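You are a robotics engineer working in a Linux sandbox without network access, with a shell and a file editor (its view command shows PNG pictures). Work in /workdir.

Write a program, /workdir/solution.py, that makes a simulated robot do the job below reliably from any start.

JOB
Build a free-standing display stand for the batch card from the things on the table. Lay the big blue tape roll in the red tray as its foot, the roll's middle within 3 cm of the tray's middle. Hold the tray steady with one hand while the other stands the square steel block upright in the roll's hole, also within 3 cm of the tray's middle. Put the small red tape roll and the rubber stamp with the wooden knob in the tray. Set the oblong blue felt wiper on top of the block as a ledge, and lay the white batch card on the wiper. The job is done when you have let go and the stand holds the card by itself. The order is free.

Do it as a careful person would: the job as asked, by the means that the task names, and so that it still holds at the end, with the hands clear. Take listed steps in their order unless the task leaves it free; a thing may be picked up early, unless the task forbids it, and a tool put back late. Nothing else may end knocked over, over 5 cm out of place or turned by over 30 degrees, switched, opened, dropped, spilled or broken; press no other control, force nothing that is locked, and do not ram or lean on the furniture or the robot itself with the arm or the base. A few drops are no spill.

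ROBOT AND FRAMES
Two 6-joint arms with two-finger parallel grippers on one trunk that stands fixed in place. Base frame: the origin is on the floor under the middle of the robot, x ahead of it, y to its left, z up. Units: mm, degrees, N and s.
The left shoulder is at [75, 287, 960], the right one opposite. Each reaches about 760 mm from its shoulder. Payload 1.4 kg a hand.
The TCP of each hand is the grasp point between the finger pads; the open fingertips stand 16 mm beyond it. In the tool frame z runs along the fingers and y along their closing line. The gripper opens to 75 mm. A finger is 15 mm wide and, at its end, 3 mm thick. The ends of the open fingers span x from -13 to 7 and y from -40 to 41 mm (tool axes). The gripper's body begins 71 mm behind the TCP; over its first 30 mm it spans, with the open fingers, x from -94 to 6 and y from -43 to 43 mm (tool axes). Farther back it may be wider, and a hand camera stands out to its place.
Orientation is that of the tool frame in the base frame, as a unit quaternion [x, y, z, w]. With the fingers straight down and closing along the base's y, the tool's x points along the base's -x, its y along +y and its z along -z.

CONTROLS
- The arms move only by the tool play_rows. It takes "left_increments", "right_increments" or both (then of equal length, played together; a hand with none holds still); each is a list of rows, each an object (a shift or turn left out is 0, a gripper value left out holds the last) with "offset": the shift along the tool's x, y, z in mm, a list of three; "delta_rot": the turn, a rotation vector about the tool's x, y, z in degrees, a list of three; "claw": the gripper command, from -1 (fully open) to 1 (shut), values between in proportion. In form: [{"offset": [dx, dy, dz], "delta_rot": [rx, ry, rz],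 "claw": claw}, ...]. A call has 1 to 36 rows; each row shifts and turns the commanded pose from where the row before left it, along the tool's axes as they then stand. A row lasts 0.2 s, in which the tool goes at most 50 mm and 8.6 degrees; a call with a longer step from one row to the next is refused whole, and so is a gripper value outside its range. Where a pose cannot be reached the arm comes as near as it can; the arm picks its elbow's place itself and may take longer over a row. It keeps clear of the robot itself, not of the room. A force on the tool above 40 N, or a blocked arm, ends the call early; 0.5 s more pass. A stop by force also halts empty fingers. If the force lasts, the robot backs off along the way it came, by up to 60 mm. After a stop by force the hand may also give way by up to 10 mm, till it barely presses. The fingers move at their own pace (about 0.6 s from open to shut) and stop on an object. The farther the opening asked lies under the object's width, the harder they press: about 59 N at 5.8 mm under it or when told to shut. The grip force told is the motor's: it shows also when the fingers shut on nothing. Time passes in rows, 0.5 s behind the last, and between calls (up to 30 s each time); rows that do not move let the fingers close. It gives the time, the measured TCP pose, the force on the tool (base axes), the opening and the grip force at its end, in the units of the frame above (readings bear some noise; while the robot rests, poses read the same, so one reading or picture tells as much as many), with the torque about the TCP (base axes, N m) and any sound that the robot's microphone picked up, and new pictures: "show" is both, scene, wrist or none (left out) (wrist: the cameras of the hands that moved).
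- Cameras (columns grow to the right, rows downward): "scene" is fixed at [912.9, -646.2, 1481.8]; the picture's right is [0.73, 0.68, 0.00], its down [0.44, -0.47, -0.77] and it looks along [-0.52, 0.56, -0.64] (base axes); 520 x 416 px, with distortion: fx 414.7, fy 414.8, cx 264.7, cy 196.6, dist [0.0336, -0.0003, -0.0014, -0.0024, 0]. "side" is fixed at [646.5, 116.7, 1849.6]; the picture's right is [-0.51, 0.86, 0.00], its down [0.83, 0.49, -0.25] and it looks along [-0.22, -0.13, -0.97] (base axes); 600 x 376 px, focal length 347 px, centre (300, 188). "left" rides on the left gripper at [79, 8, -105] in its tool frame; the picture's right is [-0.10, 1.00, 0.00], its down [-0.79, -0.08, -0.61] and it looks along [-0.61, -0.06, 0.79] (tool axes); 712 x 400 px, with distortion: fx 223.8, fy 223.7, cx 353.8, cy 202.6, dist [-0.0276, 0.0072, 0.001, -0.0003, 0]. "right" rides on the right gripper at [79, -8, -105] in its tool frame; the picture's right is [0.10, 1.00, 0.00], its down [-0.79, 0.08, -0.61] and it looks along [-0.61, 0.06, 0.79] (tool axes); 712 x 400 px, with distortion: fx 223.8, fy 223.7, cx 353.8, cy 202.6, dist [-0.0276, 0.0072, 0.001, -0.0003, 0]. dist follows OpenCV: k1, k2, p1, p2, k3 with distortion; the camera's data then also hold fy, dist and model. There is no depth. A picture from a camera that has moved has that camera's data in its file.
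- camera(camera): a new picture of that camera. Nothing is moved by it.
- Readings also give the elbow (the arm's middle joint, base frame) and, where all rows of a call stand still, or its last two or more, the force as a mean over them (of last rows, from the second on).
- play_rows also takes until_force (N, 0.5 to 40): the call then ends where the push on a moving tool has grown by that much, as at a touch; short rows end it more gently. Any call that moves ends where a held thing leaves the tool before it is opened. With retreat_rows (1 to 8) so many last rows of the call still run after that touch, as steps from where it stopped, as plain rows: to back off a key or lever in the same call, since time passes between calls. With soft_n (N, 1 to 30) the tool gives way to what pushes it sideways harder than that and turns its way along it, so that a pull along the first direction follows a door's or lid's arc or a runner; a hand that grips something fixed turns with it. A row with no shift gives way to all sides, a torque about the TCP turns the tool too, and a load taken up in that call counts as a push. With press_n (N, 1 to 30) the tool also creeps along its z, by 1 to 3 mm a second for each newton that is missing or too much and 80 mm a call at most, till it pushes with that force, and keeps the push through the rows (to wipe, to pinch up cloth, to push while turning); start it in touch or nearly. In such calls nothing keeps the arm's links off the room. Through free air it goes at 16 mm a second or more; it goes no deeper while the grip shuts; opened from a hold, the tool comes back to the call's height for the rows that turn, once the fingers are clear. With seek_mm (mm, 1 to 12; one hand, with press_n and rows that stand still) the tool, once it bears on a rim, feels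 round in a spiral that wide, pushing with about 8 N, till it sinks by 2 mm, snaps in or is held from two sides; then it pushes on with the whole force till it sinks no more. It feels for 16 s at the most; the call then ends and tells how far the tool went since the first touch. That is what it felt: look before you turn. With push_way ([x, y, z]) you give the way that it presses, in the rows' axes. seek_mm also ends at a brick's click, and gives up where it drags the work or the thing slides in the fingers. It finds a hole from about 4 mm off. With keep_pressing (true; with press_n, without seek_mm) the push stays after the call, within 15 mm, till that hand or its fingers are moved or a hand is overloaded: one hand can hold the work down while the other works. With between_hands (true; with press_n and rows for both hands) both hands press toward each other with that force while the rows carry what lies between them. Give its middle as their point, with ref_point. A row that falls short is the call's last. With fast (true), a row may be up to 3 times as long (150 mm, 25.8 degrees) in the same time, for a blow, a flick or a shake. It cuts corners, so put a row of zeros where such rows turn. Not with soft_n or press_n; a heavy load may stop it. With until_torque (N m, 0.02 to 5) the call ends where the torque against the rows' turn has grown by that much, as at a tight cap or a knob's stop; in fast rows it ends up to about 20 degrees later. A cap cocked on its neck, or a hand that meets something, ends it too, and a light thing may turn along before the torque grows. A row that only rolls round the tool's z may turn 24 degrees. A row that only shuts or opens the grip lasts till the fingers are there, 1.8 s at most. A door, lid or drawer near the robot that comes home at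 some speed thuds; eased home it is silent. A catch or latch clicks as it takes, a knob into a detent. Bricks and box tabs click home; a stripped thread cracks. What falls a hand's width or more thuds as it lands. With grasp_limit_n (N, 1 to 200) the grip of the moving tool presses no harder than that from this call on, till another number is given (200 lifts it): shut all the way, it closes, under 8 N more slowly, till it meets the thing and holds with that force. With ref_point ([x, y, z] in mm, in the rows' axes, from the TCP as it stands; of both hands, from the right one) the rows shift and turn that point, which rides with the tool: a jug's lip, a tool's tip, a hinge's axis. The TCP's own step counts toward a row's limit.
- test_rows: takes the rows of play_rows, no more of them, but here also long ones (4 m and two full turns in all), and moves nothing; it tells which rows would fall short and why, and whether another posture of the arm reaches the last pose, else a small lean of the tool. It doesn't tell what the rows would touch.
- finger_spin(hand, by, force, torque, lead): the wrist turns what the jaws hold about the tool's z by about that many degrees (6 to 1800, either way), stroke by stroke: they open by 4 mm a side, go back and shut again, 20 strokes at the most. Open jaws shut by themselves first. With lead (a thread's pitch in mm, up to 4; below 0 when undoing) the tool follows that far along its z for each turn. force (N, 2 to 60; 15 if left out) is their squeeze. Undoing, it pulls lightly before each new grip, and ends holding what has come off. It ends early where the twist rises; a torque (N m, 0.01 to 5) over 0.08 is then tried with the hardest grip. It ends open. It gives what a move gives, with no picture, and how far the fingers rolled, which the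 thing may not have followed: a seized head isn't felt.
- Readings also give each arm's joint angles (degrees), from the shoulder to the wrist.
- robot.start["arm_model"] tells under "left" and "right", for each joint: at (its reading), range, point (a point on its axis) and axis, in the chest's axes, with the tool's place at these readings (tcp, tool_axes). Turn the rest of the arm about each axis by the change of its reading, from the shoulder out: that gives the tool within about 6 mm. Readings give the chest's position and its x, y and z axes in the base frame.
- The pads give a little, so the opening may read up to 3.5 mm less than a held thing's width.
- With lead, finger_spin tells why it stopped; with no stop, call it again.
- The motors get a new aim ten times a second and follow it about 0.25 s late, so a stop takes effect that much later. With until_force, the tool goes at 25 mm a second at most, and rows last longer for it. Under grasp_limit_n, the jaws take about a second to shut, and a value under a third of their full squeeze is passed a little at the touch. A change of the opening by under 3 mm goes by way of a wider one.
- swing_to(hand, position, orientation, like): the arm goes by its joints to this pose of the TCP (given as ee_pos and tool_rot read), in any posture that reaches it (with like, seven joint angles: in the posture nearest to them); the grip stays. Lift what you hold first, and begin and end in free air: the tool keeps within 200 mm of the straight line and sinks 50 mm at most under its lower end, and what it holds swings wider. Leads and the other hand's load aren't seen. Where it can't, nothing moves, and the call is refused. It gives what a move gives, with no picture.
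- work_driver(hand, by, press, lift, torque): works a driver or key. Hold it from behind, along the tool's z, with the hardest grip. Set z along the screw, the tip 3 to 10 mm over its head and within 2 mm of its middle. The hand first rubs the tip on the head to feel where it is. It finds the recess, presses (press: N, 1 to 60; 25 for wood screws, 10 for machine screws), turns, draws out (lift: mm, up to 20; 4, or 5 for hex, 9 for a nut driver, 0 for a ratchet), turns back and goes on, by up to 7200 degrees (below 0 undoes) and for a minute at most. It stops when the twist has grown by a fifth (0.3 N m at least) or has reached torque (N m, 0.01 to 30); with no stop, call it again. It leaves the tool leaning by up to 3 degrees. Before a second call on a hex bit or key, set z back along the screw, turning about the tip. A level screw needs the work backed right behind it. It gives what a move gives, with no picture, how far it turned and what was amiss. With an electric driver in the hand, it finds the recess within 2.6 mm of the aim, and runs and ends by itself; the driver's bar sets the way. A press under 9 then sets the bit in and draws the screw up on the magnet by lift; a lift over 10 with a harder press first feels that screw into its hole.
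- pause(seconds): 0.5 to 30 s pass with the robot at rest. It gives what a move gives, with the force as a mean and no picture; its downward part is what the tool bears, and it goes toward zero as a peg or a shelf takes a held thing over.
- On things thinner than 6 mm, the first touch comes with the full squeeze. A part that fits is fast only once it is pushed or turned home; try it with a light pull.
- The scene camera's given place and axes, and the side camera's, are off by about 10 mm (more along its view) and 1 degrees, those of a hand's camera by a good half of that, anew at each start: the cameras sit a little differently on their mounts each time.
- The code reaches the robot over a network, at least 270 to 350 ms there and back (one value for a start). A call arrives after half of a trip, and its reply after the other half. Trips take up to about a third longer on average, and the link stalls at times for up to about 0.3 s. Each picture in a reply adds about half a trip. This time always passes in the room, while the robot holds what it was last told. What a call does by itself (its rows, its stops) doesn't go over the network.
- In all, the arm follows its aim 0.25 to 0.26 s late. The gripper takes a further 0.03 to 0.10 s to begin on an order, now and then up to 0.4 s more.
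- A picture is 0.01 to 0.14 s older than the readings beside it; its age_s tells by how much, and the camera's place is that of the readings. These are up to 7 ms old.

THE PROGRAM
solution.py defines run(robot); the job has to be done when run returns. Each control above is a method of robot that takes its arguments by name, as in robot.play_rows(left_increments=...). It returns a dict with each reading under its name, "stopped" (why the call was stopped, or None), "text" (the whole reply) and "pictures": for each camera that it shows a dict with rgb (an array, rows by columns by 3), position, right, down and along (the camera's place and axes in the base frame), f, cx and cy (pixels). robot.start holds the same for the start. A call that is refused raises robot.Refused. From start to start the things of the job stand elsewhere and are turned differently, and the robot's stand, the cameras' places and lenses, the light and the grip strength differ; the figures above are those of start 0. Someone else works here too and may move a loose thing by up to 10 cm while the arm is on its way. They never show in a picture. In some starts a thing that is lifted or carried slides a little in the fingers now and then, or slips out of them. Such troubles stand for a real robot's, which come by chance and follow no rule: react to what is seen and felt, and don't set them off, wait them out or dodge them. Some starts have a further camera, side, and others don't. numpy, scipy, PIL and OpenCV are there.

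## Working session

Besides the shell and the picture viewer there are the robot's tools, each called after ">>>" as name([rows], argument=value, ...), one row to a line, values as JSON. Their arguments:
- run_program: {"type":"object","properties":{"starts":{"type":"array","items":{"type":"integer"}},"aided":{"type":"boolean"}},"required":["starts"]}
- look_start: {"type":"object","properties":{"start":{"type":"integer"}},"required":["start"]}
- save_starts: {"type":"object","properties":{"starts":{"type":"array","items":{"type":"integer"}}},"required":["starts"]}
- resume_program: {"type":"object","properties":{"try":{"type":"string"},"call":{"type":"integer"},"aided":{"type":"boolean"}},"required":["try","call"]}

Start 0 reads:
time: 0.0
left_ee_pos: [255.6, 94.2, 1021.7]
left_tool_rot: [0.002, 1.0, -0.003, 0.0]
left_force: [0.1, -0.1, -0.1]
left_wrist_torque: [0.0, 0.04, 0.0]
left_finger_gap: 74.8
left_grip_force: 0.0
left_joint angles: [40.5, 10.1, 0.0, 84.1, 85.6, 89.7, 40.3]
left_elbow: [111.0, 257.5, 1218.8]
right_ee_pos: [259.5, -467.7, 1021.9]
right_tool_rot: [0.003, 1.0, -0.005, -0.002]
right_force: [0.3, 0.1, 0.5]
right_wrist_torque: [0.0, 0.03, 0.03]
right_finger_gap: 74.8
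right_grip_force: 0.1
right_joint angles: [-34.2, 5.6, 0.0, 89.2, 85.0, 90.6, -34.0]
right_elbow: [95.4, -328.1, 1223.5]
chest position: [0.0, -0.0, 959.8]
chest axes: [[1.0, -0.0002, 0.0], [0.0002, 1.0, 0.0], [0.0, 0.0, 1.0]]
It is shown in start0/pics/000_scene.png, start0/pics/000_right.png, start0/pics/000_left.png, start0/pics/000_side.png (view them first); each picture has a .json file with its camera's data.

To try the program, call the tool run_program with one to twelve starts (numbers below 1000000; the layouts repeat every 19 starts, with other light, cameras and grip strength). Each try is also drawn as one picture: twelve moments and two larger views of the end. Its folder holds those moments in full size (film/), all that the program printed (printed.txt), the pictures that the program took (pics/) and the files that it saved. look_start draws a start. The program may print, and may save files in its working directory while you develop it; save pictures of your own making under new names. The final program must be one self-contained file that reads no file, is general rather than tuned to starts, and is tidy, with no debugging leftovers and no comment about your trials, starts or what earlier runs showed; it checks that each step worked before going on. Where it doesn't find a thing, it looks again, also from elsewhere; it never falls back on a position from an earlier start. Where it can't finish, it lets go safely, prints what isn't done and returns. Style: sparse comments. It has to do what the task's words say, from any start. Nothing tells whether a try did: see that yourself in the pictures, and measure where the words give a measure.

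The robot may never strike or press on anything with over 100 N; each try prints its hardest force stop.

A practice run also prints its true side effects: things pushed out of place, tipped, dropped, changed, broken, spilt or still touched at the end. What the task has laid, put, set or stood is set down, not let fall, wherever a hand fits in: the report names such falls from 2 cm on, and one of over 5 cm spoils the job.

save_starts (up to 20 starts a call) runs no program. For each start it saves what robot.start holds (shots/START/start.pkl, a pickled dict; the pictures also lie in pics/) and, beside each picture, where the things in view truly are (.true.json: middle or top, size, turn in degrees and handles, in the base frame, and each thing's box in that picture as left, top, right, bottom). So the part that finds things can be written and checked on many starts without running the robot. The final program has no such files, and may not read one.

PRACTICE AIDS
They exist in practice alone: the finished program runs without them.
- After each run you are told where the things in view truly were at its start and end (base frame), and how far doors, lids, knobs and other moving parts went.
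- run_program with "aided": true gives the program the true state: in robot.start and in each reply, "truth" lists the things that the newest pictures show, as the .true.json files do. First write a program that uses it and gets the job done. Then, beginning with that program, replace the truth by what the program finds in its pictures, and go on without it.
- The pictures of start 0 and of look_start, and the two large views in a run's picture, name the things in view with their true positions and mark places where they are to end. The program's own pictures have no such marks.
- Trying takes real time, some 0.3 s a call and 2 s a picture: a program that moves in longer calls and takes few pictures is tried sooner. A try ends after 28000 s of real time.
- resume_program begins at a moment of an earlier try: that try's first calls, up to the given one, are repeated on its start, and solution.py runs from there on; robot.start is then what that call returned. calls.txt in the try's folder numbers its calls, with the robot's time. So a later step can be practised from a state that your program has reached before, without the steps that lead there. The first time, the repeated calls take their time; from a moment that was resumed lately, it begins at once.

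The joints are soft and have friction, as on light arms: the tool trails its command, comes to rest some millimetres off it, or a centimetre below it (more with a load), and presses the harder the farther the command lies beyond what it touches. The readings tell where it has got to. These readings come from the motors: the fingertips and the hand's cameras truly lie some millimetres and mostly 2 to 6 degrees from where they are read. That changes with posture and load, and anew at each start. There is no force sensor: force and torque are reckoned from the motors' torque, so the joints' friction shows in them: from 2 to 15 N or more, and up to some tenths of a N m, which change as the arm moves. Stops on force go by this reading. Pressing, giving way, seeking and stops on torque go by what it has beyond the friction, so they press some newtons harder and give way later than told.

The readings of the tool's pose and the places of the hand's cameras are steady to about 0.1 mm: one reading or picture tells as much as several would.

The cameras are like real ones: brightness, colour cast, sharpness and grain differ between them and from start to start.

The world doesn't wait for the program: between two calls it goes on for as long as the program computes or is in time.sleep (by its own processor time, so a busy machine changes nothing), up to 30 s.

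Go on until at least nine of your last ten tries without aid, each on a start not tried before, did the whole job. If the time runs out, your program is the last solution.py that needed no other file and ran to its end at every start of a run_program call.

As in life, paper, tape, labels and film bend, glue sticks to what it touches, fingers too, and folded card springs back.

```bash
cd /workdir && ls -laR . | head -50 && cat start0/pics/*.json; nproc; free -g; python3 -c "import cv2, scipy, numpy; print(cv2.__version__, scipy.__version__, numpy.__version__)"; pip list 2>/dev/null
```

```text
.:
total 16
drwxr-xr-x  4 agent agent 4096 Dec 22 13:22 .
drwxr-xr-x 22 root  root  4096 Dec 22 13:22 ..
drwxr-xr-x  2 agent agent 4096 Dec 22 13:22 pics
drwxr-xr-x  3 agent agent 4096 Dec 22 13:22 start0

./pics:
total 8
drwxr-xr-x 2 agent agent 4096 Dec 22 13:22 .
drwxr-xr-x 4 agent agent 4096 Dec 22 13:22 ..

./start0:
total 12
drwxr-xr-x 3 agent agent 4096 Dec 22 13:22 .
drwxr-xr-x 4 agent agent 4096 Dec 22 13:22 ..
drwxr-xr-x 2 agent agent 4096 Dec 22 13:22 pics

./start0/pics:
total 1392
drwxr-xr-x 2 agent agent   4096 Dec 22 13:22 .
drwxr-xr-x 3 agent agent   4096 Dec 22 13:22 ..
-rw-r--r-- 1 agent agent    276 Jan  1  1970 000_left.json
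-rw-r--r-- 1 agent agent 371585 Jan  1  1970 000_left.png
-rw-r--r-- 1 agent agent    274 Jan  1  1970 000_right.json
-rw-r--r-- 1 agent agent 384661 Jan  1  1970 000_right.png
-rw-r--r-- 1 agent agent    273 Jan  1  1970 000_scene.json
-rw-r--r-- 1 agent agent 292346 Jan  1  1970 000_scene.png
-rw-r--r-- 1 agent agent    195 Jan  1  1970 000_side.json
-rw-r--r-- 1 agent agent 344708 Jan  1  1970 000_side.png
{"position": [176.5, 102.7, 1126.5], "right": [0.1014, 0.9948, -0.0046], "down": [0.7867, -0.0773, 0.6126], "along": [0.6091, -0.0656, -0.7904], "f": 223.8, "cx": 353.8, "cy": 202.6, "fy": 223.7, "dist": [-0.0276, 0.0072, 0.001, -0.0003, 0], "model": "radial", "age_s": 0.048}{"position": [180.9, -474.3, 1126.8], "right": [-0.0924, 0.9957, -0.0091], "down": [0.789, 0.0788, 0.6092], "along": [0.6074, 0.0491, -0.793], "f": 223.8, "cx": 353.8, "cy": 202.6, "fy": 223.7, "dist": [-0.0276, 0.0072, 0.001, -0.0003, 0], "model": "radial", "age_s": 0.038}{"position": [912.9, -646.2, 1481.8], "right": [0.73, 0.6834, 0.0], "down": [0.4394, -0.4694, -0.7659], "along": [-0.5234, 0.5591, -0.643], "f": 414.7, "cx": 264.7, "cy": 196.6, "fy": 414.8, "dist": [0.0336, -0.0003, -0.0014, -0.0024, 0], "model": "radial", "age_s": 0.049}{"position": [646.5, 116.7, 1849.6], "right": [-0.5071, 0.8619, 0.0], "down": [0.8344, 0.491, -0.2502], "along": [-0.2157, -0.1269, -0.9682], "f": 347.0, "cx": 300.0, "cy": 188.0, "age_s": 0.033}2
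               total        used        free      shared  buff/cache   available
Mem:               3           0           3           0           0           3
Swap:              0           0           0
4.12.0 1.16.1 2.3.5
```

View /workdir/start0/pics/000_scene.png

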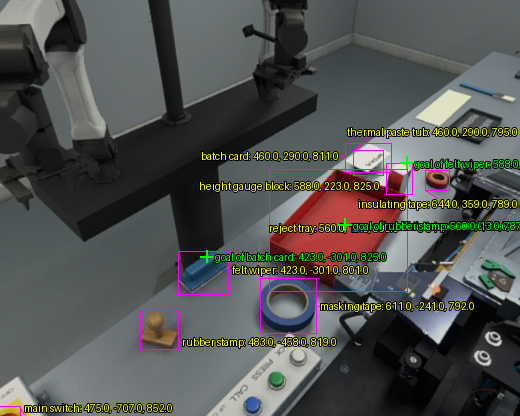

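View /workdir/start0/pics/000_right.png

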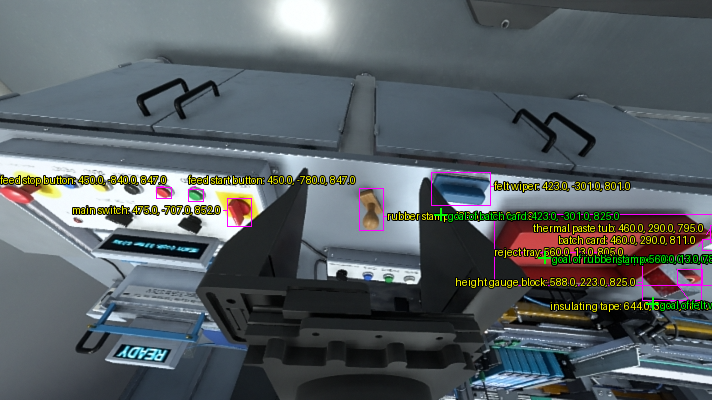

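View /workdir/start0/pics/000_left.png

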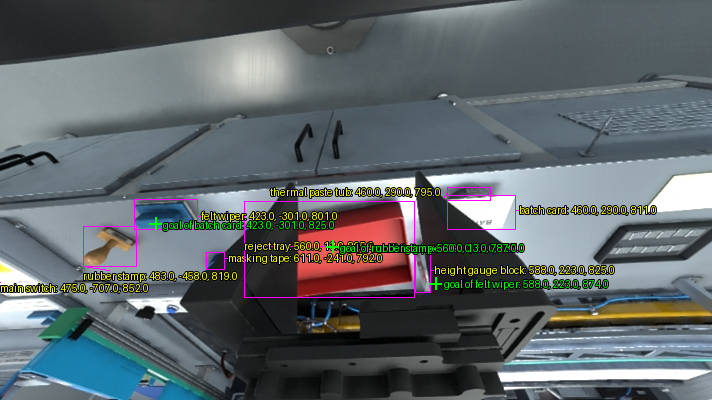

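View /workdir/start0/pics/000_side.png

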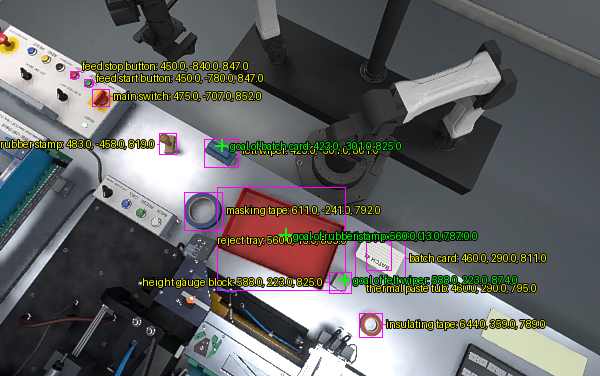

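>>> save_starts(starts=[0,1,2,3,4,5,6,7,8,9,10,11,12,13,14,15,16,17,18])

```text
shots/0: start.pkl, pics/000_scene.true.json, pics/000_right.true.json, pics/000_left.true.json, pics/000_side.true.json
shots/1: start.pkl, pics/000_scene.true.json, pics/000_right.true.json, pics/000_left.true.json, pics/000_side.true.json
shots/2: start.pkl, pics/000_scene.true.json, pics/000_right.true.json, pics/000_left.true.json, pics/000_side.true.json
shots/3: start.pkl, pics/000_scene.true.json, pics/000_right.true.json, pics/000_left.true.json, pics/000_side.true.json
shots/4: start.pkl, pics/000_scene.true.json, pics/000_right.true.json, pics/000_left.true.json, pics/000_side.true.json
shots/5: start.pkl, pics/000_scene.true.json, pics/000_right.true.json, pics/000_left.true.json, pics/000_side.true.json
shots/6: start.pkl, pics/000_scene.true.json, pics/000_right.true.json, pics/000_left.true.json, pics/000_side.true.json
shots/7: start.pkl, pics/000_scene.true.json, pics/000_right.true.json, pics/000_left.true.json, pics/000_side.true.json
shots/8: start.pkl, pics/000_scene.true.json, pics/000_right.true.json, pics/000_left.true.json, pics/000_side.true.json
shots/9: start.pkl, pics/000_scene.true.json, pics/000_right.true.json, pics/000_left.true.json, pics/000_side.true.json
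shots/10: start.pkl, pics/000_scene.true.json, pics/000_right.true.json, pics/000_left.true.json, pics/000_side.true.json
shots/11: start.pkl, pics/000_scene.true.json, pics/000_right.true.json, pics/000_left.true.json, pics/000_side.true.json
shots/12: start.pkl, pics/000_scene.true.json, pics/000_right.true.json, pics/000_left.true.json, pics/000_side.true.json
shots/13: start.pkl, pics/000_scene.true.json, pics/000_right.true.json, pics/000_left.true.json, pics/000_side.true.json
shots/14: start.pkl, pics/000_scene.true.json, pics/000_right.true.json, pics/000_left.true.json, pics/000_side.true.json
shots/15: start.pkl, pics/000_scene.true.json, pics/000_right.true.json, pics/000_left.true.json, pics/000_side.true.json
shots/16: start.pkl, pics/000_scene.true.json, pics/000_right.true.json, pics/000_left.true.json, pics/000_side.true.json
shots/17: start.pkl, pics/000_scene.true.json, pics/000_right.true.json, pics/000_left.true.json, pics/000_side.true.json
shots/18: start.pkl, pics/000_scene.true.json, pics/000_right.true.json, pics/000_left.true.json, pics/000_side.true.json
```

```bash
cd /workdir && ls -R shots/0; cat shots/0/pics/000_side.true.json; echo; python3 -c "
import pickle
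d=pickle.load(open('shots/0/start.pkl','rb'))
for k,v in d.items():
    if k=='pictures':
        for c,p in v.items():
            print(c,{a:(b.shape if hasattr(b,'shape') and a=='rgb' else b) for a,b in p.items()})
    else: print(k,repr(v))
"
```

```text
shots/0:
pics
start.pkl

shots/0/pics:
000_left.json
000_left.png
000_left.true.json
000_right.json
000_right.png
000_right.true.json
000_scene.json
000_scene.png
000_scene.true.json
000_side.json
000_side.png
000_side.true.json
{"time_s": 0.0, "things": [{"name": "masking tape", "centre": [611.0, -241.0, 792.0], "size": [112.0, 112.0, 25.0], "yaw": -179.0, "tilt": 0, "foot_top_z": [780.0, 805.0], "box": [184, 192, 222, 230]}, {"name": "reject tray", "centre": [560.0, 13.0, 805.0], "size": [330.0, 200.0, 50.0], "yaw": -82.0, "tilt": 0, "foot_top_z": [780.0, 830.0], "box": [217, 187, 345, 290]}, {"name": "height gauge block", "centre": [588.0, 223.0, 825.0], "size": [40.0, 40.0, 91.0], "yaw": 178.0, "tilt": 0, "foot_top_z": [780.0, 871.0], "box": [329, 272, 351, 293]}, {"name": "insulating tape", "centre": [644.0, 359.0, 789.0], "size": [62.0, 62.0, 19.0], "yaw": -70.0, "tilt": 0, "foot_top_z": [780.0, 799.0], "box": [359, 313, 382, 337]}, {"name": "rubber stamp", "centre": [483.0, -458.0, 819.0], "size": [62.0, 32.0, 78.0], "yaw": -151.0, "tilt": 0, "foot_top_z": [780.0, 858.0], "handles": [[483.0, -458.0, 841.0]], "box": [159, 133, 176, 154]}, {"name": "felt wiper", "centre": [423.0, -301.0, 801.0], "size": [100.0, 50.0, 42.0], "yaw": -92.0, "tilt": 0, "foot_top_z": [780.0, 822.0], "box": [204, 139, 238, 167]}, {"name": "batch card", "centre": [460.0, 290.0, 811.0], "size": [127.0, 76.0, 2.0], "yaw": -90.0, "tilt": 0, "foot_top_z": [810.0, 812.0], "box": [355, 233, 405, 278]}, {"name": "main switch", "centre": [475.0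, -707.0, 852.0], "handles": [[475.0, -707.0, 859.0]], "moves": "turns", "axis": [0.0, 0.0, -1.0], "pivot": [475.0, -707.0, 840.0], "now": 0.0, "shut_open": [-90.0, 0.0], "box": [92, 89, 109, 106]}, {"name": "thermal paste tub", "centre": [460.0, 290.0, 795.0], "size": [86.0, 86.0, 30.0], "yaw": -90.0, "tilt": 0, "foot_top_z": [780.0, 810.0], "box": [366, 241, 391, 270]}, {"name": "feed start button", "centre": [450.0, -780.0, 847.0], "handles": [[450.0, -780.0, 853.0]], "moves": "slides", "axis": [0.0, 0.0, -1.0], "now": -0.0, "shut_open": [0.0, 5.0], "box": [84, 79, 92, 86]}, {"name": "feed stop button", "centre": [450.0, -840.0, 847.0], "handles": [[450.0, -840.0, 853.0]], "moves": "slides", "axis": [0.0, 0.0, -1.0], "now": -0.0, "shut_open": [0.0, 5.0], "box": [70, 71, 78, 78]}]}
stopped None
text 'time: 0.0\nleft_ee_pos: [255.6, 94.2, 1021.7]\nleft_tool_rot: [0.002, 1.0, -0.003, 0.0]\nleft_force: [0.1, -0.1, -0.1]\nleft_wrist_torque: [0.0, 0.04, 0.0]\nleft_finger_gap: 74.8\nleft_grip_force: 0.0\nleft_joint angles: [40.5, 10.1, 0.0, 84.1, 85.6, 89.7, 40.3]\nleft_elbow: [111.0, 257.5, 1218.8]\nright_ee_pos: [259.5, -467.7, 1021.9]\nright_tool_rot: [0.003, 1.0, -0.005, -0.002]\nright_force: [0.3, 0.1, 0.5]\nright_wrist_torque: [0.0, 0.03, 0.03]\nright_finger_gap: 74.8\nright_grip_force: 0.1\nright_joint angles: [-34.2, 5.6, 0.0, 89.2, 85.0, 90.6, -34.0]\nright_elbow: [95.4, -328.1, 1223.5]\nchest position: [0.0, -0.0, 959.8]\nchest axes: [[1.0, -0.0002, 0.0], [0.0002, 1.0, 0.0], [0.0, 0.0, 1.0]]'
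time 0.0
left_ee_pos [255.6, 94.2, 1021.7]
left_tool_rot [0.002, 1.0, -0.003, 0.0]
left_force [0.1, -0.1, -0.1]
left_wrist_torque [0.0, 0.04, 0.0]
left_finger_gap 74.8
left_grip_force 0.0
left_joint angles [40.5, 10.1, 0.0, 84.1, 85.6, 89.7, 40.3]
left_elbow [111.0, 257.5, 1218.8]
right_ee_pos [259.5, -467.7, 1021.9]
right_tool_rot [0.003, 1.0, -0.005, -0.002]
right_force [0.3, 0.1, 0.5]
right_wrist_torque [0.0, 0.03, 0.03]
right_finger_gap 74.8
right_grip_force 0.1
right_joint angles [-34.2, 5.6, 0.0, 89.2, 85.0, 90.6, -34.0]
right_elbow [95.4, -328.1, 1223.5]
chest position [0.0, -0.0, 959.8]
chest axes [[1.0, -0.0002, 0.0], [0.0002, 1.0, 0.0], [0.0, 0.0, 1.0]]
scene {'position': array([ 912.9, -646.2, 1481.8]), 'right': array([0.73  , 0.6834, 0.    ]), 'down': array([ 0.4394, -0.4694, -0.7659]), 'along': array([-0.5234,  0.5591, -0.643 ]), 'f': 414.7, 'cx': 264.7, 'cy': 196.6, 'fy': 414.8, 'dist': array([ 0.0336, -0.0003, -0.0014, -0.0024,  0.    ]), 'model': 'radial', 'age_s': 0.049, 'rgb': (416, 520, 3)}
right {'position': array([ 180.9, -474.3, 1126.8]), 'right': array([-0.0924,  0.9957, -0.0091]), 'down': array([0.789 , 0.0788, 0.6092]), 'along': array([ 0.6074,  0.0491, -0.793 ]), 'f': 223.8, 'cx': 353.8, 'cy': 202.6, 'fy': 223.7, 'dist': array([-0.0276,  0.0072,  0.001 , -0.0003,  0.    ]), 'model': 'radial', 'age_s': 0.038, 'rgb': (400, 712, 3)}
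left {'position': array([ 176.5,  102.7, 1126.5]), 'right': array([ 0.1014,  0.9948, -0.0046]), 'down': array([ 0.7867, -0.0773,  0.6126]), 'along': array([ 0.6091, -0.0656, -0.7904]), 'f': 223.8, 'cx': 353.8, 'cy': 202.6, 'fy': 223.7, 'dist': array([-0.0276,  0.0072,  0.001 , -0.0003,  0.    ]), 'model': 'radial', 'age_s': 0.048, 'rgb': (400, 712, 3)}
side {'position': array([ 646.5,  116.7, 1849.6]), 'right': array([-0.5071,  0.8619,  0.    ]), 'down': array([ 0.8344,  0.491 , -0.2502]), 'along': array([-0.2157, -0.1269, -0.9682]), 'f': 347.0, 'cx': 300.0, 'cy': 188.0, 'age_s': 0.033, 'rgb': (376, 600, 3)}
arm_model {'left': {'at': [40.52, 10.07, 0.0, 84.1, 85.59, 89.74, 40.31], 'range': [[-148.0, 173.0], [-88.0, 118.0], [0.0, 0.0], [2.0, 175.0], [-88.0, 88.0], [2.0, 178.0], [-118.0, 118.0]], 'point': [[60.0, 300.0, -40.9], [75.2, 287.0, 0.0], [75.2, 287.0, 0.0], [110.3, 257.0, 259.9], [299.3, 95.4, 302.0], [329.6, 69.6, 228.1], [299.6, 95.0, 192.7]], 'axis': [[0.0, 0.0, -1.0], [0.6497, 0.7602, 0.0], [0.0, 0.0, 0.0], [0.6497, 0.7602, 0.0], [0.6497, 0.7602, 0.0], [0.7602, -0.6497, 0.0042], [-0.0003, 0.0062, 1.0]], 'slides': [False, False, False, False, False, False, False], 'tcp': [255.6, 94.4, 61.7], 'tool_axes': [[-1.0, 0.0037, -0.0003], [0.0037, 1.0, -0.0062], [0.0003, -0.0062, -1.0]]}, 'right': {'at': [-34.24, 5.62, 0.0, 89.19, 84.96, 90.61, -33.96], 'range': [[-148.0, 173.0], [-88.0, 118.0], [0.0, 0.0], [2.0, 175.0], [-88.0, 88.0], [2.0, 178.0], [-118.0, 118.0]], 'point': [[60.0, -300.0, -40.9], [76.5, -311.2, 0.0], [76.5, -311.2, 0.0], [97.9, -325.8, 262.7], [303.9, -466.0, 302.0], [336.8, -488.4, 228.1], [304.1, -466.6, 192.7]], 'axis': [[0.0, 0.0, 1.0], [0.5626, 0.8267, 0.0], [0.0, 0.0, 0.0], [0.5626, 0.8267, 0.0], [0.5626, 0.8267, 0.0], [-0.8267, 0.5626, -0.004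], [-0.0027, -0.011, -0.9999]], 'slides': [False, False, False, False, False, False, False], 'tcp': [259.7, -467.8, 61.8], 'tool_axes': [[-1.0, 0.0049, 0.0026], [0.0049, 0.9999, -0.011], [-0.0027, -0.011, -0.9999]]}}
```

```bash
cd /workdir && cat > tr.py <<'E'
import json,glob,pickle
def truth(s):
    T={}
    for f in glob.glob(f'/workdir/shots/{s}/pics/*.true.json'):
        for t in json.load(open(f))['things']:
            T[t['name']]=t
    return T
def start(s): return pickle.load(open(f'/workdir/shots/{s}/start.pkl','rb'))
E
python3 -c "
from tr import *
for s in range(19):
    T=truth(s); d=start(s)
    print('==',s,d['left_ee_pos'],d['right_ee_pos'],d['chest position'],d['pictures']['scene']['position'],d['pictures']['scene']['along'],d['pictures']['scene']['f'],d['pictures']['scene']['rgb'].shape, d['pictures']['side']['position'] if 'side' in d['pictures'] else None)
    for n,t in T.items():
        if 'size' in t: print('   ',n,t['centre'],t['size'],t['yaw'],t['tilt'],t['foot_top_z'])
        else: print('   ',n,t['centre'])
"
```

```text
== 0 [255.6, 94.2, 1021.7] [259.5, -467.7, 1021.9] [0.0, -0.0, 959.8] [ 912.9 -646.2 1481.8] [-0.5234  0.5591 -0.643 ] 414.7 (416, 520, 3) [ 646.5  116.7 1849.6]
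    masking tape [611.0, -241.0, 792.0] [112.0, 112.0, 25.0] -179.0 0 [780.0, 805.0]
    reject tray [560.0, 13.0, 805.0] [330.0, 200.0, 50.0] -82.0 0 [780.0, 830.0]
    height gauge block [588.0, 223.0, 825.0] [40.0, 40.0, 91.0] 178.0 0 [780.0, 871.0]
    insulating tape [644.0, 359.0, 789.0] [62.0, 62.0, 19.0] -70.0 0 [780.0, 799.0]
    rubber stamp [483.0, -458.0, 819.0] [62.0, 32.0, 78.0] -151.0 0 [780.0, 858.0]
    felt wiper [423.0, -301.0, 801.0] [100.0, 50.0, 42.0] -92.0 0 [780.0, 822.0]
    batch card [460.0, 290.0, 811.0] [127.0, 76.0, 2.0] -90.0 0 [810.0, 812.0]
    main switch [475.0, -707.0, 852.0]
    thermal paste tub [460.0, 290.0, 795.0] [86.0, 86.0, 30.0] -90.0 0 [780.0, 810.0]
    feed start button [450.0, -780.0, 847.0]
    feed stop button [450.0, -840.0, 847.0]
== 1 [253.4, 98.8, 1021.6] [264.5, -457.4, 1018.2] [0.0, -0.0, 960.1] [ 943.9  456.3 1670.6] [-0.4196 -0.4042 -0.8127] 396.0 (416, 520, 3) [ 479.4  114.5 1902. ]
    masking tape [664.0, -271.0, 792.0] [112.0, 112.0, 25.0] 107.0 0 [780.0, 805.0]
    reject tray [526.0, 3.0, 805.0] [330.0, 200.0, 50.0] 84.0 0 [780.0, 830.0]
    height gauge block [645.0, 343.0, 825.0] [40.0, 40.0, 91.0] 36.0 0 [780.0, 871.0]
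    insulating tape [730.0, 404.0, 789.0] [62.0, 62.0, 19.0] 55.0 0 [780.0, 799.0]
    rubber stamp [562.0, -434.0, 819.0] [62.0, 32.0, 78.0] 45.0 0 [780.0, 858.0]
    felt wiper [505.0, -271.0, 801.0] [100.0, 50.0, 42.0] -8.0 0 [780.0, 822.0]
    batch card [510.0, 290.0, 811.0] [127.0, 76.0, 2.0] -90.0 0 [810.0, 812.0]
    thermal paste tub [510.0, 290.0, 795.0] [86.0, 86.0, 30.0] -90.0 0 [780.0, 810.0]
    main switch [525.0, -707.0, 852.0]
    feed start button [500.0, -780.0, 847.0]
== 2 [292.3, 159.1, 1021.9] [265.3, -457.2, 1018.3] [-0.1, -0.1, 959.9] [ 619.9  486.5 1659.6] [-0.1667 -0.5036 -0.8477] 447.4 (416, 520, 3) [ 431.5 -113.7 1849.7]
    masking tape [582.0, -204.0, 792.0] [112.0, 112.0, 25.0] 76.0 0 [780.0, 805.0]
    reject tray [557.0, 23.0, 805.0] [330.0, 200.0, 50.0] 17.0 0 [780.0, 830.0]
    height gauge block [659.0, 215.0, 825.0] [40.0, 40.0, 91.0] -162.0 0 [780.0, 871.0]
    insulating tape [584.0, 295.0, 789.0] [62.0, 62.0, 19.0] 72.0 0 [780.0, 799.0]
    rubber stamp [537.0, -365.0, 819.0] [62.0, 32.0, 78.0] -119.0 0 [780.0, 858.0]
    felt wiper [464.0, -203.0, 801.0] [100.0, 50.0, 42.0] -89.0 0 [780.0, 822.0]
    batch card [460.0, 290.0, 811.0] [127.0, 76.0, 2.0] -90.0 0 [810.0, 812.0]
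    thermal paste tub [460.0, 290.0, 795.0] [86.0, 86.0, 30.0] -90.0 0 [780.0, 810.0]
    main switch [475.0, -707.0, 852.0]
    feed start button [450.0, -780.0, 847.0]
== 3 [261.5, 82.9, 1021.6] [232.7, -499.9, 1020.7] [-0.1, -0.1, 960.0] [ 745.1 -802.4 1405.2] [-0.3777  0.6931 -0.6139] 433.6 (416, 520, 3) [ 471.9  -18.  1857. ]
    masking tape [555.0, -407.0, 792.0] [112.0, 112.0, 25.0] -98.0 0 [780.0, 805.0]
    reject tray [465.0, -44.0, 805.0] [330.0, 200.0, 50.0] 3.0 0 [780.0, 830.0]
    height gauge block [624.0, 128.0, 825.0] [40.0, 40.0, 91.0] 178.0 0 [780.0, 871.0]
    insulating tape [540.0, 291.0, 789.0] [62.0, 62.0, 19.0] -177.0 0 [780.0, 799.0]
    rubber stamp [527.0, -506.0, 819.0] [62.0, 32.0, 78.0] -165.0 0 [780.0, 858.0]
    felt wiper [380.0, -351.0, 801.0] [100.0, 50.0, 42.0] 56.0 0 [780.0, 822.0]
    batch card [410.0, 190.0, 811.0] [127.0, 76.0, 2.0] -90.0 0 [810.0, 812.0]
    thermal paste tub [410.0, 190.0, 795.0] [86.0, 86.0, 30.0] -90.0 0 [780.0, 810.0]
    main switch [425.0, -807.0, 852.0]
== 4 [256.8, 96.8, 1021.7] [262.8, -465.8, 1019.9] [0.1, -0.1, 960.0] [1078.3  201.1 1540.7] [-0.7289 -0.1952 -0.6562] 427.8 (416, 520, 3) [ 730.1  272.  2144.8]
    masking tape [538.0, -339.0, 792.0] [112.0, 112.0, 25.0] -158.0 0 [780.0, 805.0]
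    reject tray [479.0, 30.0, 805.0] [330.0, 200.0, 50.0] 158.0 0 [780.0, 830.0]
    height gauge block [526.0, 283.0, 825.0] [40.0, 40.0, 91.0] -17.0 0 [780.0, 871.0]
    insulating tape [510.0, 397.0, 789.0] [62.0, 62.0, 19.0] -175.0 0 [780.0, 799.0]
    rubber stamp [413.0, -453.0, 819.0] [62.0, 32.0, 78.0] 169.0 0 [780.0, 858.0]
    felt wiper [397.0, -305.0, 801.0] [100.0, 50.0, 42.0] 166.0 0 [780.0, 822.0]
    batch card [410.0, 290.0, 811.0] [127.0, 76.0, 2.0] -90.0 0 [810.0, 812.0]
    thermal paste tub [410.0, 290.0, 795.0] [86.0, 86.0, 30.0] -90.0 0 [780.0, 810.0]
    main switch [425.0, -707.0, 852.0]
    feed start button [400.0, -780.0, 847.0]
    feed stop button [400.0, -840.0, 847.0]
    clamp switch [660.0, -508.0, 838.0]
    feed speed switch [480.0, -820.0, 853.0]
    cell call button [660.0, -440.0, 832.0]
== 5 [263.7, 68.2, 1022.2] [250.9, -478.3, 1020.5] [0.0, 0.1, 959.8] [ 518.4  482.4 1686. ] [-0.1043 -0.4981 -0.8608] 389.7 (416, 520, 3) [ 490.  -215.8 1860.7]
    masking tape [611.0, -291.0, 792.0] [112.0, 112.0, 25.0] 99.0 0 [780.0, 805.0]
    reject tray [616.0, -25.0, 805.0] [330.0, 200.0, 50.0] 87.0 0 [780.0, 830.0]
    height gauge block [592.0, 218.0, 825.0] [40.0, 40.0, 91.0] 18.0 0 [780.0, 871.0]
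    insulating tape [530.0, 341.0, 789.0] [62.0, 62.0, 19.0] -18.0 0 [780.0, 799.0]
    rubber stamp [540.0, -493.0, 819.0] [62.0, 32.0, 78.0] -152.0 0 [780.0, 858.0]
    felt wiper [483.0, -320.0, 801.0] [100.0, 50.0, 42.0] -78.0 0 [780.0, 822.0]
    batch card [460.0, 240.0, 811.0] [127.0, 76.0, 2.0] -90.0 0 [810.0, 812.0]
    thermal paste tub [460.0, 240.0, 795.0] [86.0, 86.0, 30.0] -90.0 0 [780.0, 810.0]
    main switch [475.0, -757.0, 852.0]
    feed start button [450.0, -830.0, 847.0]
== 6 [306.7, 298.0, 1022.4] [210.1, -514.9, 1021.4] [-0.0, 0.1, 960.1] [ 858.2 -625.4 1540.9] [-0.4475  0.5    -0.7414] 426.5 (416, 520, 3) [ 498.7  164.3 1841.2]
    masking tape [558.0, -415.0, 792.0] [112.0, 112.0, 25.0] -6.0 0 [780.0, 805.0]
    reject tray [475.0, -152.0, 805.0] [330.0, 200.0, 50.0] 25.0 0 [780.0, 830.0]
    height gauge block [503.0, 50.0, 825.0] [40.0, 40.0, 91.0] -147.0 0 [780.0, 871.0]
    insulating tape [519.0, 300.0, 789.0] [62.0, 62.0, 19.0] 140.0 0 [780.0, 799.0]
    rubber stamp [439.0, -477.0, 819.0] [62.0, 32.0, 78.0] -14.0 0 [780.0, 858.0]
    felt wiper [398.0, -371.0, 801.0] [100.0, 50.0, 42.0] 160.0 0 [780.0, 822.0]
    batch card [410.0, 190.0, 811.0] [127.0, 76.0, 2.0] -90.0 0 [810.0, 812.0]
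    thermal paste tub [410.0, 190.0, 795.0] [86.0, 86.0, 30.0] -90.0 0 [780.0, 810.0]
    main switch [425.0, -807.0, 852.0]
    busbar [573.0, 563.0, 787.0] [52.0, 20.0, 5.0] -91.0 0 [784.0, 789.0]
    feed start button [400.0, -880.0, 847.0]
== 7 [306.4, 300.4, 1020.3] [209.8, -509.0, 1022.4] [-0.1, 0.2, 959.8] [ 655.6 -791.1 1481.4] [-0.3242  0.6715 -0.6663] 452.4 (416, 520, 3) [ 211.9  -78.4 1834.8]
    masking tape [555.0, -348.0, 792.0] [112.0, 112.0, 25.0] -101.0 0 [780.0, 805.0]
    reject tray [518.0, -149.0, 805.0] [330.0, 200.0, 50.0] 6.0 0 [780.0, 830.0]
    height gauge block [473.0, 24.0, 825.0] [40.0, 40.0, 91.0] -21.0 0 [780.0, 871.0]
    insulating tape [631.0, 274.0, 789.0] [62.0, 62.0, 19.0] 3.0 0 [780.0, 799.0]
    rubber stamp [415.0, -504.0, 819.0] [62.0, 32.0, 78.0] 152.0 0 [780.0, 858.0]
    felt wiper [379.0, -345.0, 801.0] [100.0, 50.0, 42.0] -164.0 0 [780.0, 822.0]
    batch card [410.0, 190.0, 811.0] [127.0, 76.0, 2.0] -90.0 0 [810.0, 812.0]
    thermal paste tub [410.0, 190.0, 795.0] [86.0, 86.0, 30.0] -90.0 0 [780.0, 810.0]
    main switch [425.0, -807.0, 852.0]
    busbar [573.0, 563.0, 787.0] [52.0, 20.0, 5.0] -91.0 0 [784.0, 789.0]
== 8 [257.3, 89.0, 1021.8] [244.5, -484.9, 1018.8] [-0.1, -0.0, 960.2] [1065.8   40.7 1709. ] [-0.6422 -0.0336 -0.7658] 412.5 (416, 520, 3) [ 182.9   22.6 1878.8]
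    masking tape [586.0, -395.0, 792.0] [112.0, 112.0, 25.0] 167.0 0 [780.0, 805.0]
    reject tray [542.0, -71.0, 805.0] [330.0, 200.0, 50.0] 160.0 0 [780.0, 830.0]
    height gauge block [619.0, 189.0, 825.0] [40.0, 40.0, 91.0] -39.0 0 [780.0, 871.0]
    insulating tape [561.0, 421.0, 789.0] [62.0, 62.0, 19.0] -54.0 0 [780.0, 799.0]
    rubber stamp [421.0, -436.0, 819.0] [62.0, 32.0, 78.0] -105.0 0 [780.0, 858.0]
    felt wiper [445.0, -299.0, 801.0] [100.0, 50.0, 42.0] 13.0 0 [780.0, 822.0]
    batch card [460.0, 240.0, 811.0] [127.0, 76.0, 2.0] -90.0 0 [810.0, 812.0]
    thermal paste tub [460.0, 240.0, 795.0] [86.0, 86.0, 30.0] -90.0 0 [780.0, 810.0]
    main switch [475.0, -757.0, 852.0]
    feed start button [450.0, -830.0, 847.0]
== 9 [262.1, 71.9, 1022.0] [250.0, -477.5, 1021.5] [-0.2, -0.2, 960.0] [ 854.   472.1 1678.9] [-0.3844 -0.4232 -0.8204] 381.5 (416, 520, 3) [ 360.9  181.8 1898.1]
    masking tape [611.0, -321.0, 792.0] [112.0, 112.0, 25.0] -21.0 0 [780.0, 805.0]
    reject tray [604.0, -62.0, 805.0] [330.0, 200.0, 50.0] 87.0 0 [780.0, 830.0]
    height gauge block [555.0, 315.0, 825.0] [40.0, 40.0, 91.0] 112.0 0 [780.0, 871.0]
    insulating tape [690.0, 389.0, 789.0] [62.0, 62.0, 19.0] -119.0 0 [780.0, 799.0]
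    rubber stamp [453.0, -511.0, 819.0] [62.0, 32.0, 78.0] -82.0 0 [780.0, 858.0]
    felt wiper [441.0, -320.0, 801.0] [100.0, 50.0, 42.0] -145.0 0 [780.0, 822.0]
    batch card [460.0, 240.0, 811.0] [127.0, 76.0, 2.0] -90.0 0 [810.0, 812.0]
    thermal paste tub [460.0, 240.0, 795.0] [86.0, 86.0, 30.0] -90.0 0 [780.0, 810.0]
    main switch [475.0, -757.0, 852.0]
    feed start button [450.0, -830.0, 847.0]
== 10 [264.4, 70.5, 1021.9] [226.6, -504.6, 1020.3] [-0.0, -0.1, 960.0] [1057.3  426.7 1414.2] [-0.6675 -0.4425 -0.5988] 462.9 (416, 520, 3) [ 445.3   25.  1906.6]
    masking tape [521.0, -396.0, 792.0] [112.0, 112.0, 25.0] 91.0 0 [780.0, 805.0]
    reject tray [543.0, -87.0, 805.0] [330.0, 200.0, 50.0] 104.0 0 [780.0, 830.0]
    height gauge block [506.0, 134.0, 825.0] [40.0, 40.0, 91.0] -72.0 0 [780.0, 871.0]
    insulating tape [650.0, 302.0, 789.0] [62.0, 62.0, 19.0] -68.0 0 [780.0, 799.0]
    rubber stamp [383.0, -571.0, 819.0] [62.0, 32.0, 78.0] 125.0 0 [780.0, 858.0]
    felt wiper [379.0, -351.0, 801.0] [100.0, 50.0, 42.0] 60.0 0 [780.0, 822.0]
    batch card [410.0, 190.0, 811.0] [127.0, 76.0, 2.0] -90.0 0 [810.0, 812.0]
    thermal paste tub [410.0, 190.0, 795.0] [86.0, 86.0, 30.0] -90.0 0 [780.0, 810.0]
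    main switch [425.0, -807.0, 852.0]
== 11 [262.3, 80.2, 1021.3] [257.8, -470.6, 1019.8] [-0.0, -0.2, 960.0] [ 458.7 -628.5 1698.5] [-0.0125  0.5597 -0.8286] 356.3 (416, 520, 3) [ 386.5   59.5 1906.8]
    masking tape [591.0, -411.0, 792.0] [112.0, 112.0, 25.0] -48.0 0 [780.0, 805.0]
    reject tray [520.0, 7.0, 805.0] [330.0, 200.0, 50.0] -166.0 0 [780.0, 830.0]
    height gauge block [699.0, 186.0, 825.0] [40.0, 40.0, 91.0] 41.0 0 [780.0, 871.0]
    insulating tape [609.0, 409.0, 789.0] [62.0, 62.0, 19.0] 18.0 0 [780.0, 799.0]
    rubber stamp [446.0, -426.0, 819.0] [62.0, 32.0, 78.0] 61.0 0 [780.0, 858.0]
    felt wiper [489.0, -213.0, 801.0] [100.0, 50.0, 42.0] -94.0 0 [780.0, 822.0]
    batch card [460.0, 240.0, 811.0] [127.0, 76.0, 2.0] -90.0 0 [810.0, 812.0]
    thermal paste tub [460.0, 240.0, 795.0] [86.0, 86.0, 30.0] -90.0 0 [780.0, 810.0]
    main switch [475.0, -757.0, 852.0]
    feed start button [450.0, -830.0, 847.0]
== 12 [264.3, 73.2, 1021.8] [225.4, -504.6, 1020.3] [-0.2, 0.0, 959.9] [ 887.2  545.8 1406.8] [-0.4236 -0.6557 -0.625 ] 435.0 (416, 520, 3) [ 463.3  -70.2 1873.1]
    masking tape [673.0, -347.0, 792.0] [112.0, 112.0, 25.0] -9.0 0 [780.0, 805.0]
    reject tray [589.0, -141.0, 805.0] [330.0, 200.0, 50.0] -8.0 0 [780.0, 830.0]
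    height gauge block [676.0, 105.0, 825.0] [40.0, 40.0, 91.0] -99.0 0 [780.0, 871.0]
    insulating tape [715.0, 231.0, 789.0] [62.0, 62.0, 19.0] 105.0 0 [780.0, 799.0]
    rubber stamp [469.0, -570.0, 819.0] [62.0, 32.0, 78.0] -147.0 0 [780.0, 858.0]
    felt wiper [536.0, -342.0, 801.0] [100.0, 50.0, 42.0] -103.0 0 [780.0, 822.0]
    batch card [510.0, 190.0, 811.0] [127.0, 76.0, 2.0] -90.0 0 [810.0, 812.0]
    thermal paste tub [510.0, 190.0, 795.0] [86.0, 86.0, 30.0] -90.0 0 [780.0, 810.0]
== 13 [251.9, 101.3, 1021.3] [258.5, -470.8, 1020.2] [0.0, 0.2, 960.0] [ 259.6  774.9 1515.7] [ 0.2463 -0.6996 -0.6708] 431.9 (416, 520, 3) [ 322.9 -158.2 1890.6]
    masking tape [581.0, -288.0, 792.0] [112.0, 112.0, 25.0] 86.0 0 [780.0, 805.0]
    reject tray [543.0, -65.0, 805.0] [330.0, 200.0, 50.0] -179.0 0 [780.0, 830.0]
    height gauge block [605.0, 232.0, 825.0] [40.0, 40.0, 91.0] -180.0 0 [780.0, 871.0]
    insulating tape [605.0, 462.0, 789.0] [62.0, 62.0, 19.0] 123.0 0 [780.0, 799.0]
    rubber stamp [557.0, -434.0, 819.0] [62.0, 32.0, 78.0] 104.0 0 [780.0, 858.0]
    felt wiper [454.0, -216.0, 801.0] [100.0, 50.0, 42.0] -1.0 0 [780.0, 822.0]
    batch card [460.0, 290.0, 811.0] [127.0, 76.0, 2.0] -90.0 0 [810.0, 812.0]
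    main switch [475.0, -707.0, 852.0]
    thermal paste tub [460.0, 290.0, 795.0] [86.0, 86.0, 30.0] -90.0 0 [780.0, 810.0]
    feed start button [450.0, -780.0, 847.0]
== 14 [251.2, 105.3, 1021.3] [260.0, -462.1, 1018.2] [-0.2, 0.0, 959.9] [1071.3  346.1 1650.9] [-0.5402 -0.2949 -0.7882] 418.7 (416, 520, 3) [ 414.3    2.8 1913.9]
    masking tape [647.0, -306.0, 792.0] [112.0, 112.0, 25.0] 26.0 0 [780.0, 805.0]
    reject tray [634.0, 12.0, 805.0] [330.0, 200.0, 50.0] -100.0 0 [780.0, 830.0]
    height gauge block [632.0, 258.0, 825.0] [40.0, 40.0, 91.0] 69.0 0 [780.0, 871.0]
    insulating tape [745.0, 415.0, 789.0] [62.0, 62.0, 19.0] -93.0 0 [780.0, 799.0]
    rubber stamp [468.0, -465.0, 819.0] [62.0, 32.0, 78.0] -173.0 0 [780.0, 858.0]
    felt wiper [496.0, -271.0, 801.0] [100.0, 50.0, 42.0] 158.0 0 [780.0, 822.0]
    batch card [510.0, 290.0, 811.0] [127.0, 76.0, 2.0] -90.0 0 [810.0, 812.0]
    thermal paste tub [510.0, 290.0, 795.0] [86.0, 86.0, 30.0] -90.0 0 [780.0, 810.0]
    main switch [525.0, -707.0, 852.0]
    feed start button [500.0, -780.0, 847.0]
== 15 [250.8, 104.8, 1021.5] [251.5, -472.1, 1017.9] [0.2, 0.1, 959.9] [1081.6 -730.2 1774.4] [-0.5198  0.521  -0.677 ] 580.2 (416, 520, 3) [ 693.1  228.2 1821.2]
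    masking tape [547.0, -291.0, 792.0] [112.0, 112.0, 25.0] -168.0 0 [780.0, 805.0]
    reject tray [505.0, -70.0, 805.0] [330.0, 200.0, 50.0] -2.0 0 [780.0, 830.0]
    height gauge block [547.0, 230.0, 825.0] [40.0, 40.0, 91.0] -19.0 0 [780.0, 871.0]
    insulating tape [467.0, 436.0, 789.0] [62.0, 62.0, 19.0] 38.0 0 [780.0, 799.0]
    rubber stamp [512.0, -393.0, 819.0] [62.0, 32.0, 78.0] 11.0 0 [780.0, 858.0]
    felt wiper [393.0, -278.0, 801.0] [100.0, 50.0, 42.0] 143.0 0 [780.0, 822.0]
    batch card [410.0, 290.0, 811.0] [127.0, 76.0, 2.0] -90.0 0 [810.0, 812.0]
    thermal paste tub [410.0, 290.0, 795.0] [86.0, 86.0, 30.0] -90.0 0 [780.0, 810.0]
    main switch [425.0, -707.0, 852.0]
    feed start button [400.0, -780.0, 847.0]
    feed stop button [400.0, -840.0, 847.0]
    feed speed switch [480.0, -820.0, 853.0]
    clamp switch [660.0, -508.0, 838.0]
== 16 [292.7, 158.5, 1020.9] [265.1, -462.2, 1020.4] [-0.0, 0.0, 959.9] [ 867.1 -543.7 1657.8] [-0.3553  0.4652 -0.8108] 402.5 (416, 520, 3) [ 701.4  133.3 1853.8]
    masking tape [625.0, -349.0, 792.0] [112.0, 112.0, 25.0] -125.0 0 [780.0, 805.0]
    reject tray [580.0, 76.0, 805.0] [330.0, 200.0, 50.0] -4.0 0 [780.0, 830.0]
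    height gauge block [669.0, 240.0, 825.0] [40.0, 40.0, 91.0] 148.0 0 [780.0, 871.0]
    insulating tape [663.0, 386.0, 789.0] [62.0, 62.0, 19.0] 93.0 0 [780.0, 799.0]
    rubber stamp [541.0, -472.0, 819.0] [62.0, 32.0, 78.0] -137.0 0 [780.0, 858.0]
    felt wiper [493.0, -283.0, 801.0] [100.0, 50.0, 42.0] 71.0 0 [780.0, 822.0]
    batch card [510.0, 290.0, 811.0] [127.0, 76.0, 2.0] -90.0 0 [810.0, 812.0]
    thermal paste tub [510.0, 290.0, 795.0] [86.0, 86.0, 30.0] -90.0 0 [780.0, 810.0]
    main switch [525.0, -707.0, 852.0]
    feed start button [500.0, -780.0, 847.0]
== 17 [306.3, 299.7, 1021.3] [233.4, -499.6, 1020.0] [0.1, 0.1, 960.0] [ 687.8  404.9 1708.7] [-0.2311 -0.4247 -0.8753] 385.2 (416, 520, 3) [ 345.8 -233.7 1873. ]
    masking tape [603.0, -314.0, 792.0] [112.0, 112.0, 25.0] 11.0 0 [780.0, 805.0]
    reject tray [552.0, -106.0, 805.0] [330.0, 200.0, 50.0] 3.0 0 [780.0, 830.0]
    height gauge block [628.0, 138.0, 825.0] [40.0, 40.0, 91.0] 179.0 0 [780.0, 871.0]
    insulating tape [663.0, 312.0, 789.0] [62.0, 62.0, 19.0] -96.0 0 [780.0, 799.0]
    rubber stamp [561.0, -534.0, 819.0] [62.0, 32.0, 78.0] 173.0 0 [780.0, 858.0]
    felt wiper [444.0, -336.0, 801.0] [100.0, 50.0, 42.0] 36.0 0 [780.0, 822.0]
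    batch card [460.0, 190.0, 811.0] [127.0, 76.0, 2.0] -90.0 0 [810.0, 812.0]
    thermal paste tub [460.0, 190.0, 795.0] [86.0, 86.0, 30.0] -90.0 0 [780.0, 810.0]
    main switch [475.0, -807.0, 852.0]
    busbar [575.0, 563.0, 787.0] [52.0, 20.0, 5.0] -87.0 0 [784.0, 789.0]
== 18 [259.9, 83.4, 1021.0] [254.9, -474.1, 1023.0] [-0.0, -0.0, 960.1] [1179.1 -467.8 1477. ] [-0.6892  0.3799 -0.617 ] 427.3 (416, 520, 3) [ 631.7 -177.4 1890.7]
    masking tape [624.0, -301.0, 792.0] [112.0, 112.0, 25.0] 107.0 0 [780.0, 805.0]
    reject tray [600.0, -39.0, 805.0] [330.0, 200.0, 50.0] -35.0 0 [780.0, 830.0]
    height gauge block [643.0, 233.0, 825.0] [40.0, 40.0, 91.0] 114.0 0 [780.0, 871.0]
    insulating tape [611.0, 390.0, 789.0] [62.0, 62.0, 19.0] -29.0 0 [780.0, 799.0]
    rubber stamp [652.0, -442.0, 819.0] [62.0, 32.0, 78.0] 148.0 0 [780.0, 858.0]
    felt wiper [485.0, -276.0, 801.0] [100.0, 50.0, 42.0] -32.0 0 [780.0, 822.0]
    batch card [510.0, 240.0, 811.0] [127.0, 76.0, 2.0] -90.0 0 [810.0, 812.0]
    thermal paste tub [510.0, 240.0, 795.0] [86.0, 86.0, 30.0] -90.0 0 [780.0, 810.0]
    main switch [525.0, -757.0, 852.0]
```

```bash
cd /workdir && mkdir -p v && python3 -c "
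from tr import *
import cv2,numpy as np
ims=[]
for s in range(19):
    im=start(s)['pictures']['scene']['rgb'][:,:,::-1].copy()
    im=cv2.resize(im,(520,416))
    cv2.putText(im,str(s),(5,25),0,0.9,(0,255,255),2); ims.append(im)
ims.append(ims[0]*0)
for k in range(2):
    a=ims[k*12:(k+1)*12]
    cv2.imwrite(f'v/sc{k}.png',np.vstack([np.hstack(a[i:i+4]) for i in range(0,len(a),4)]))
"
```

```text
(no output)
```

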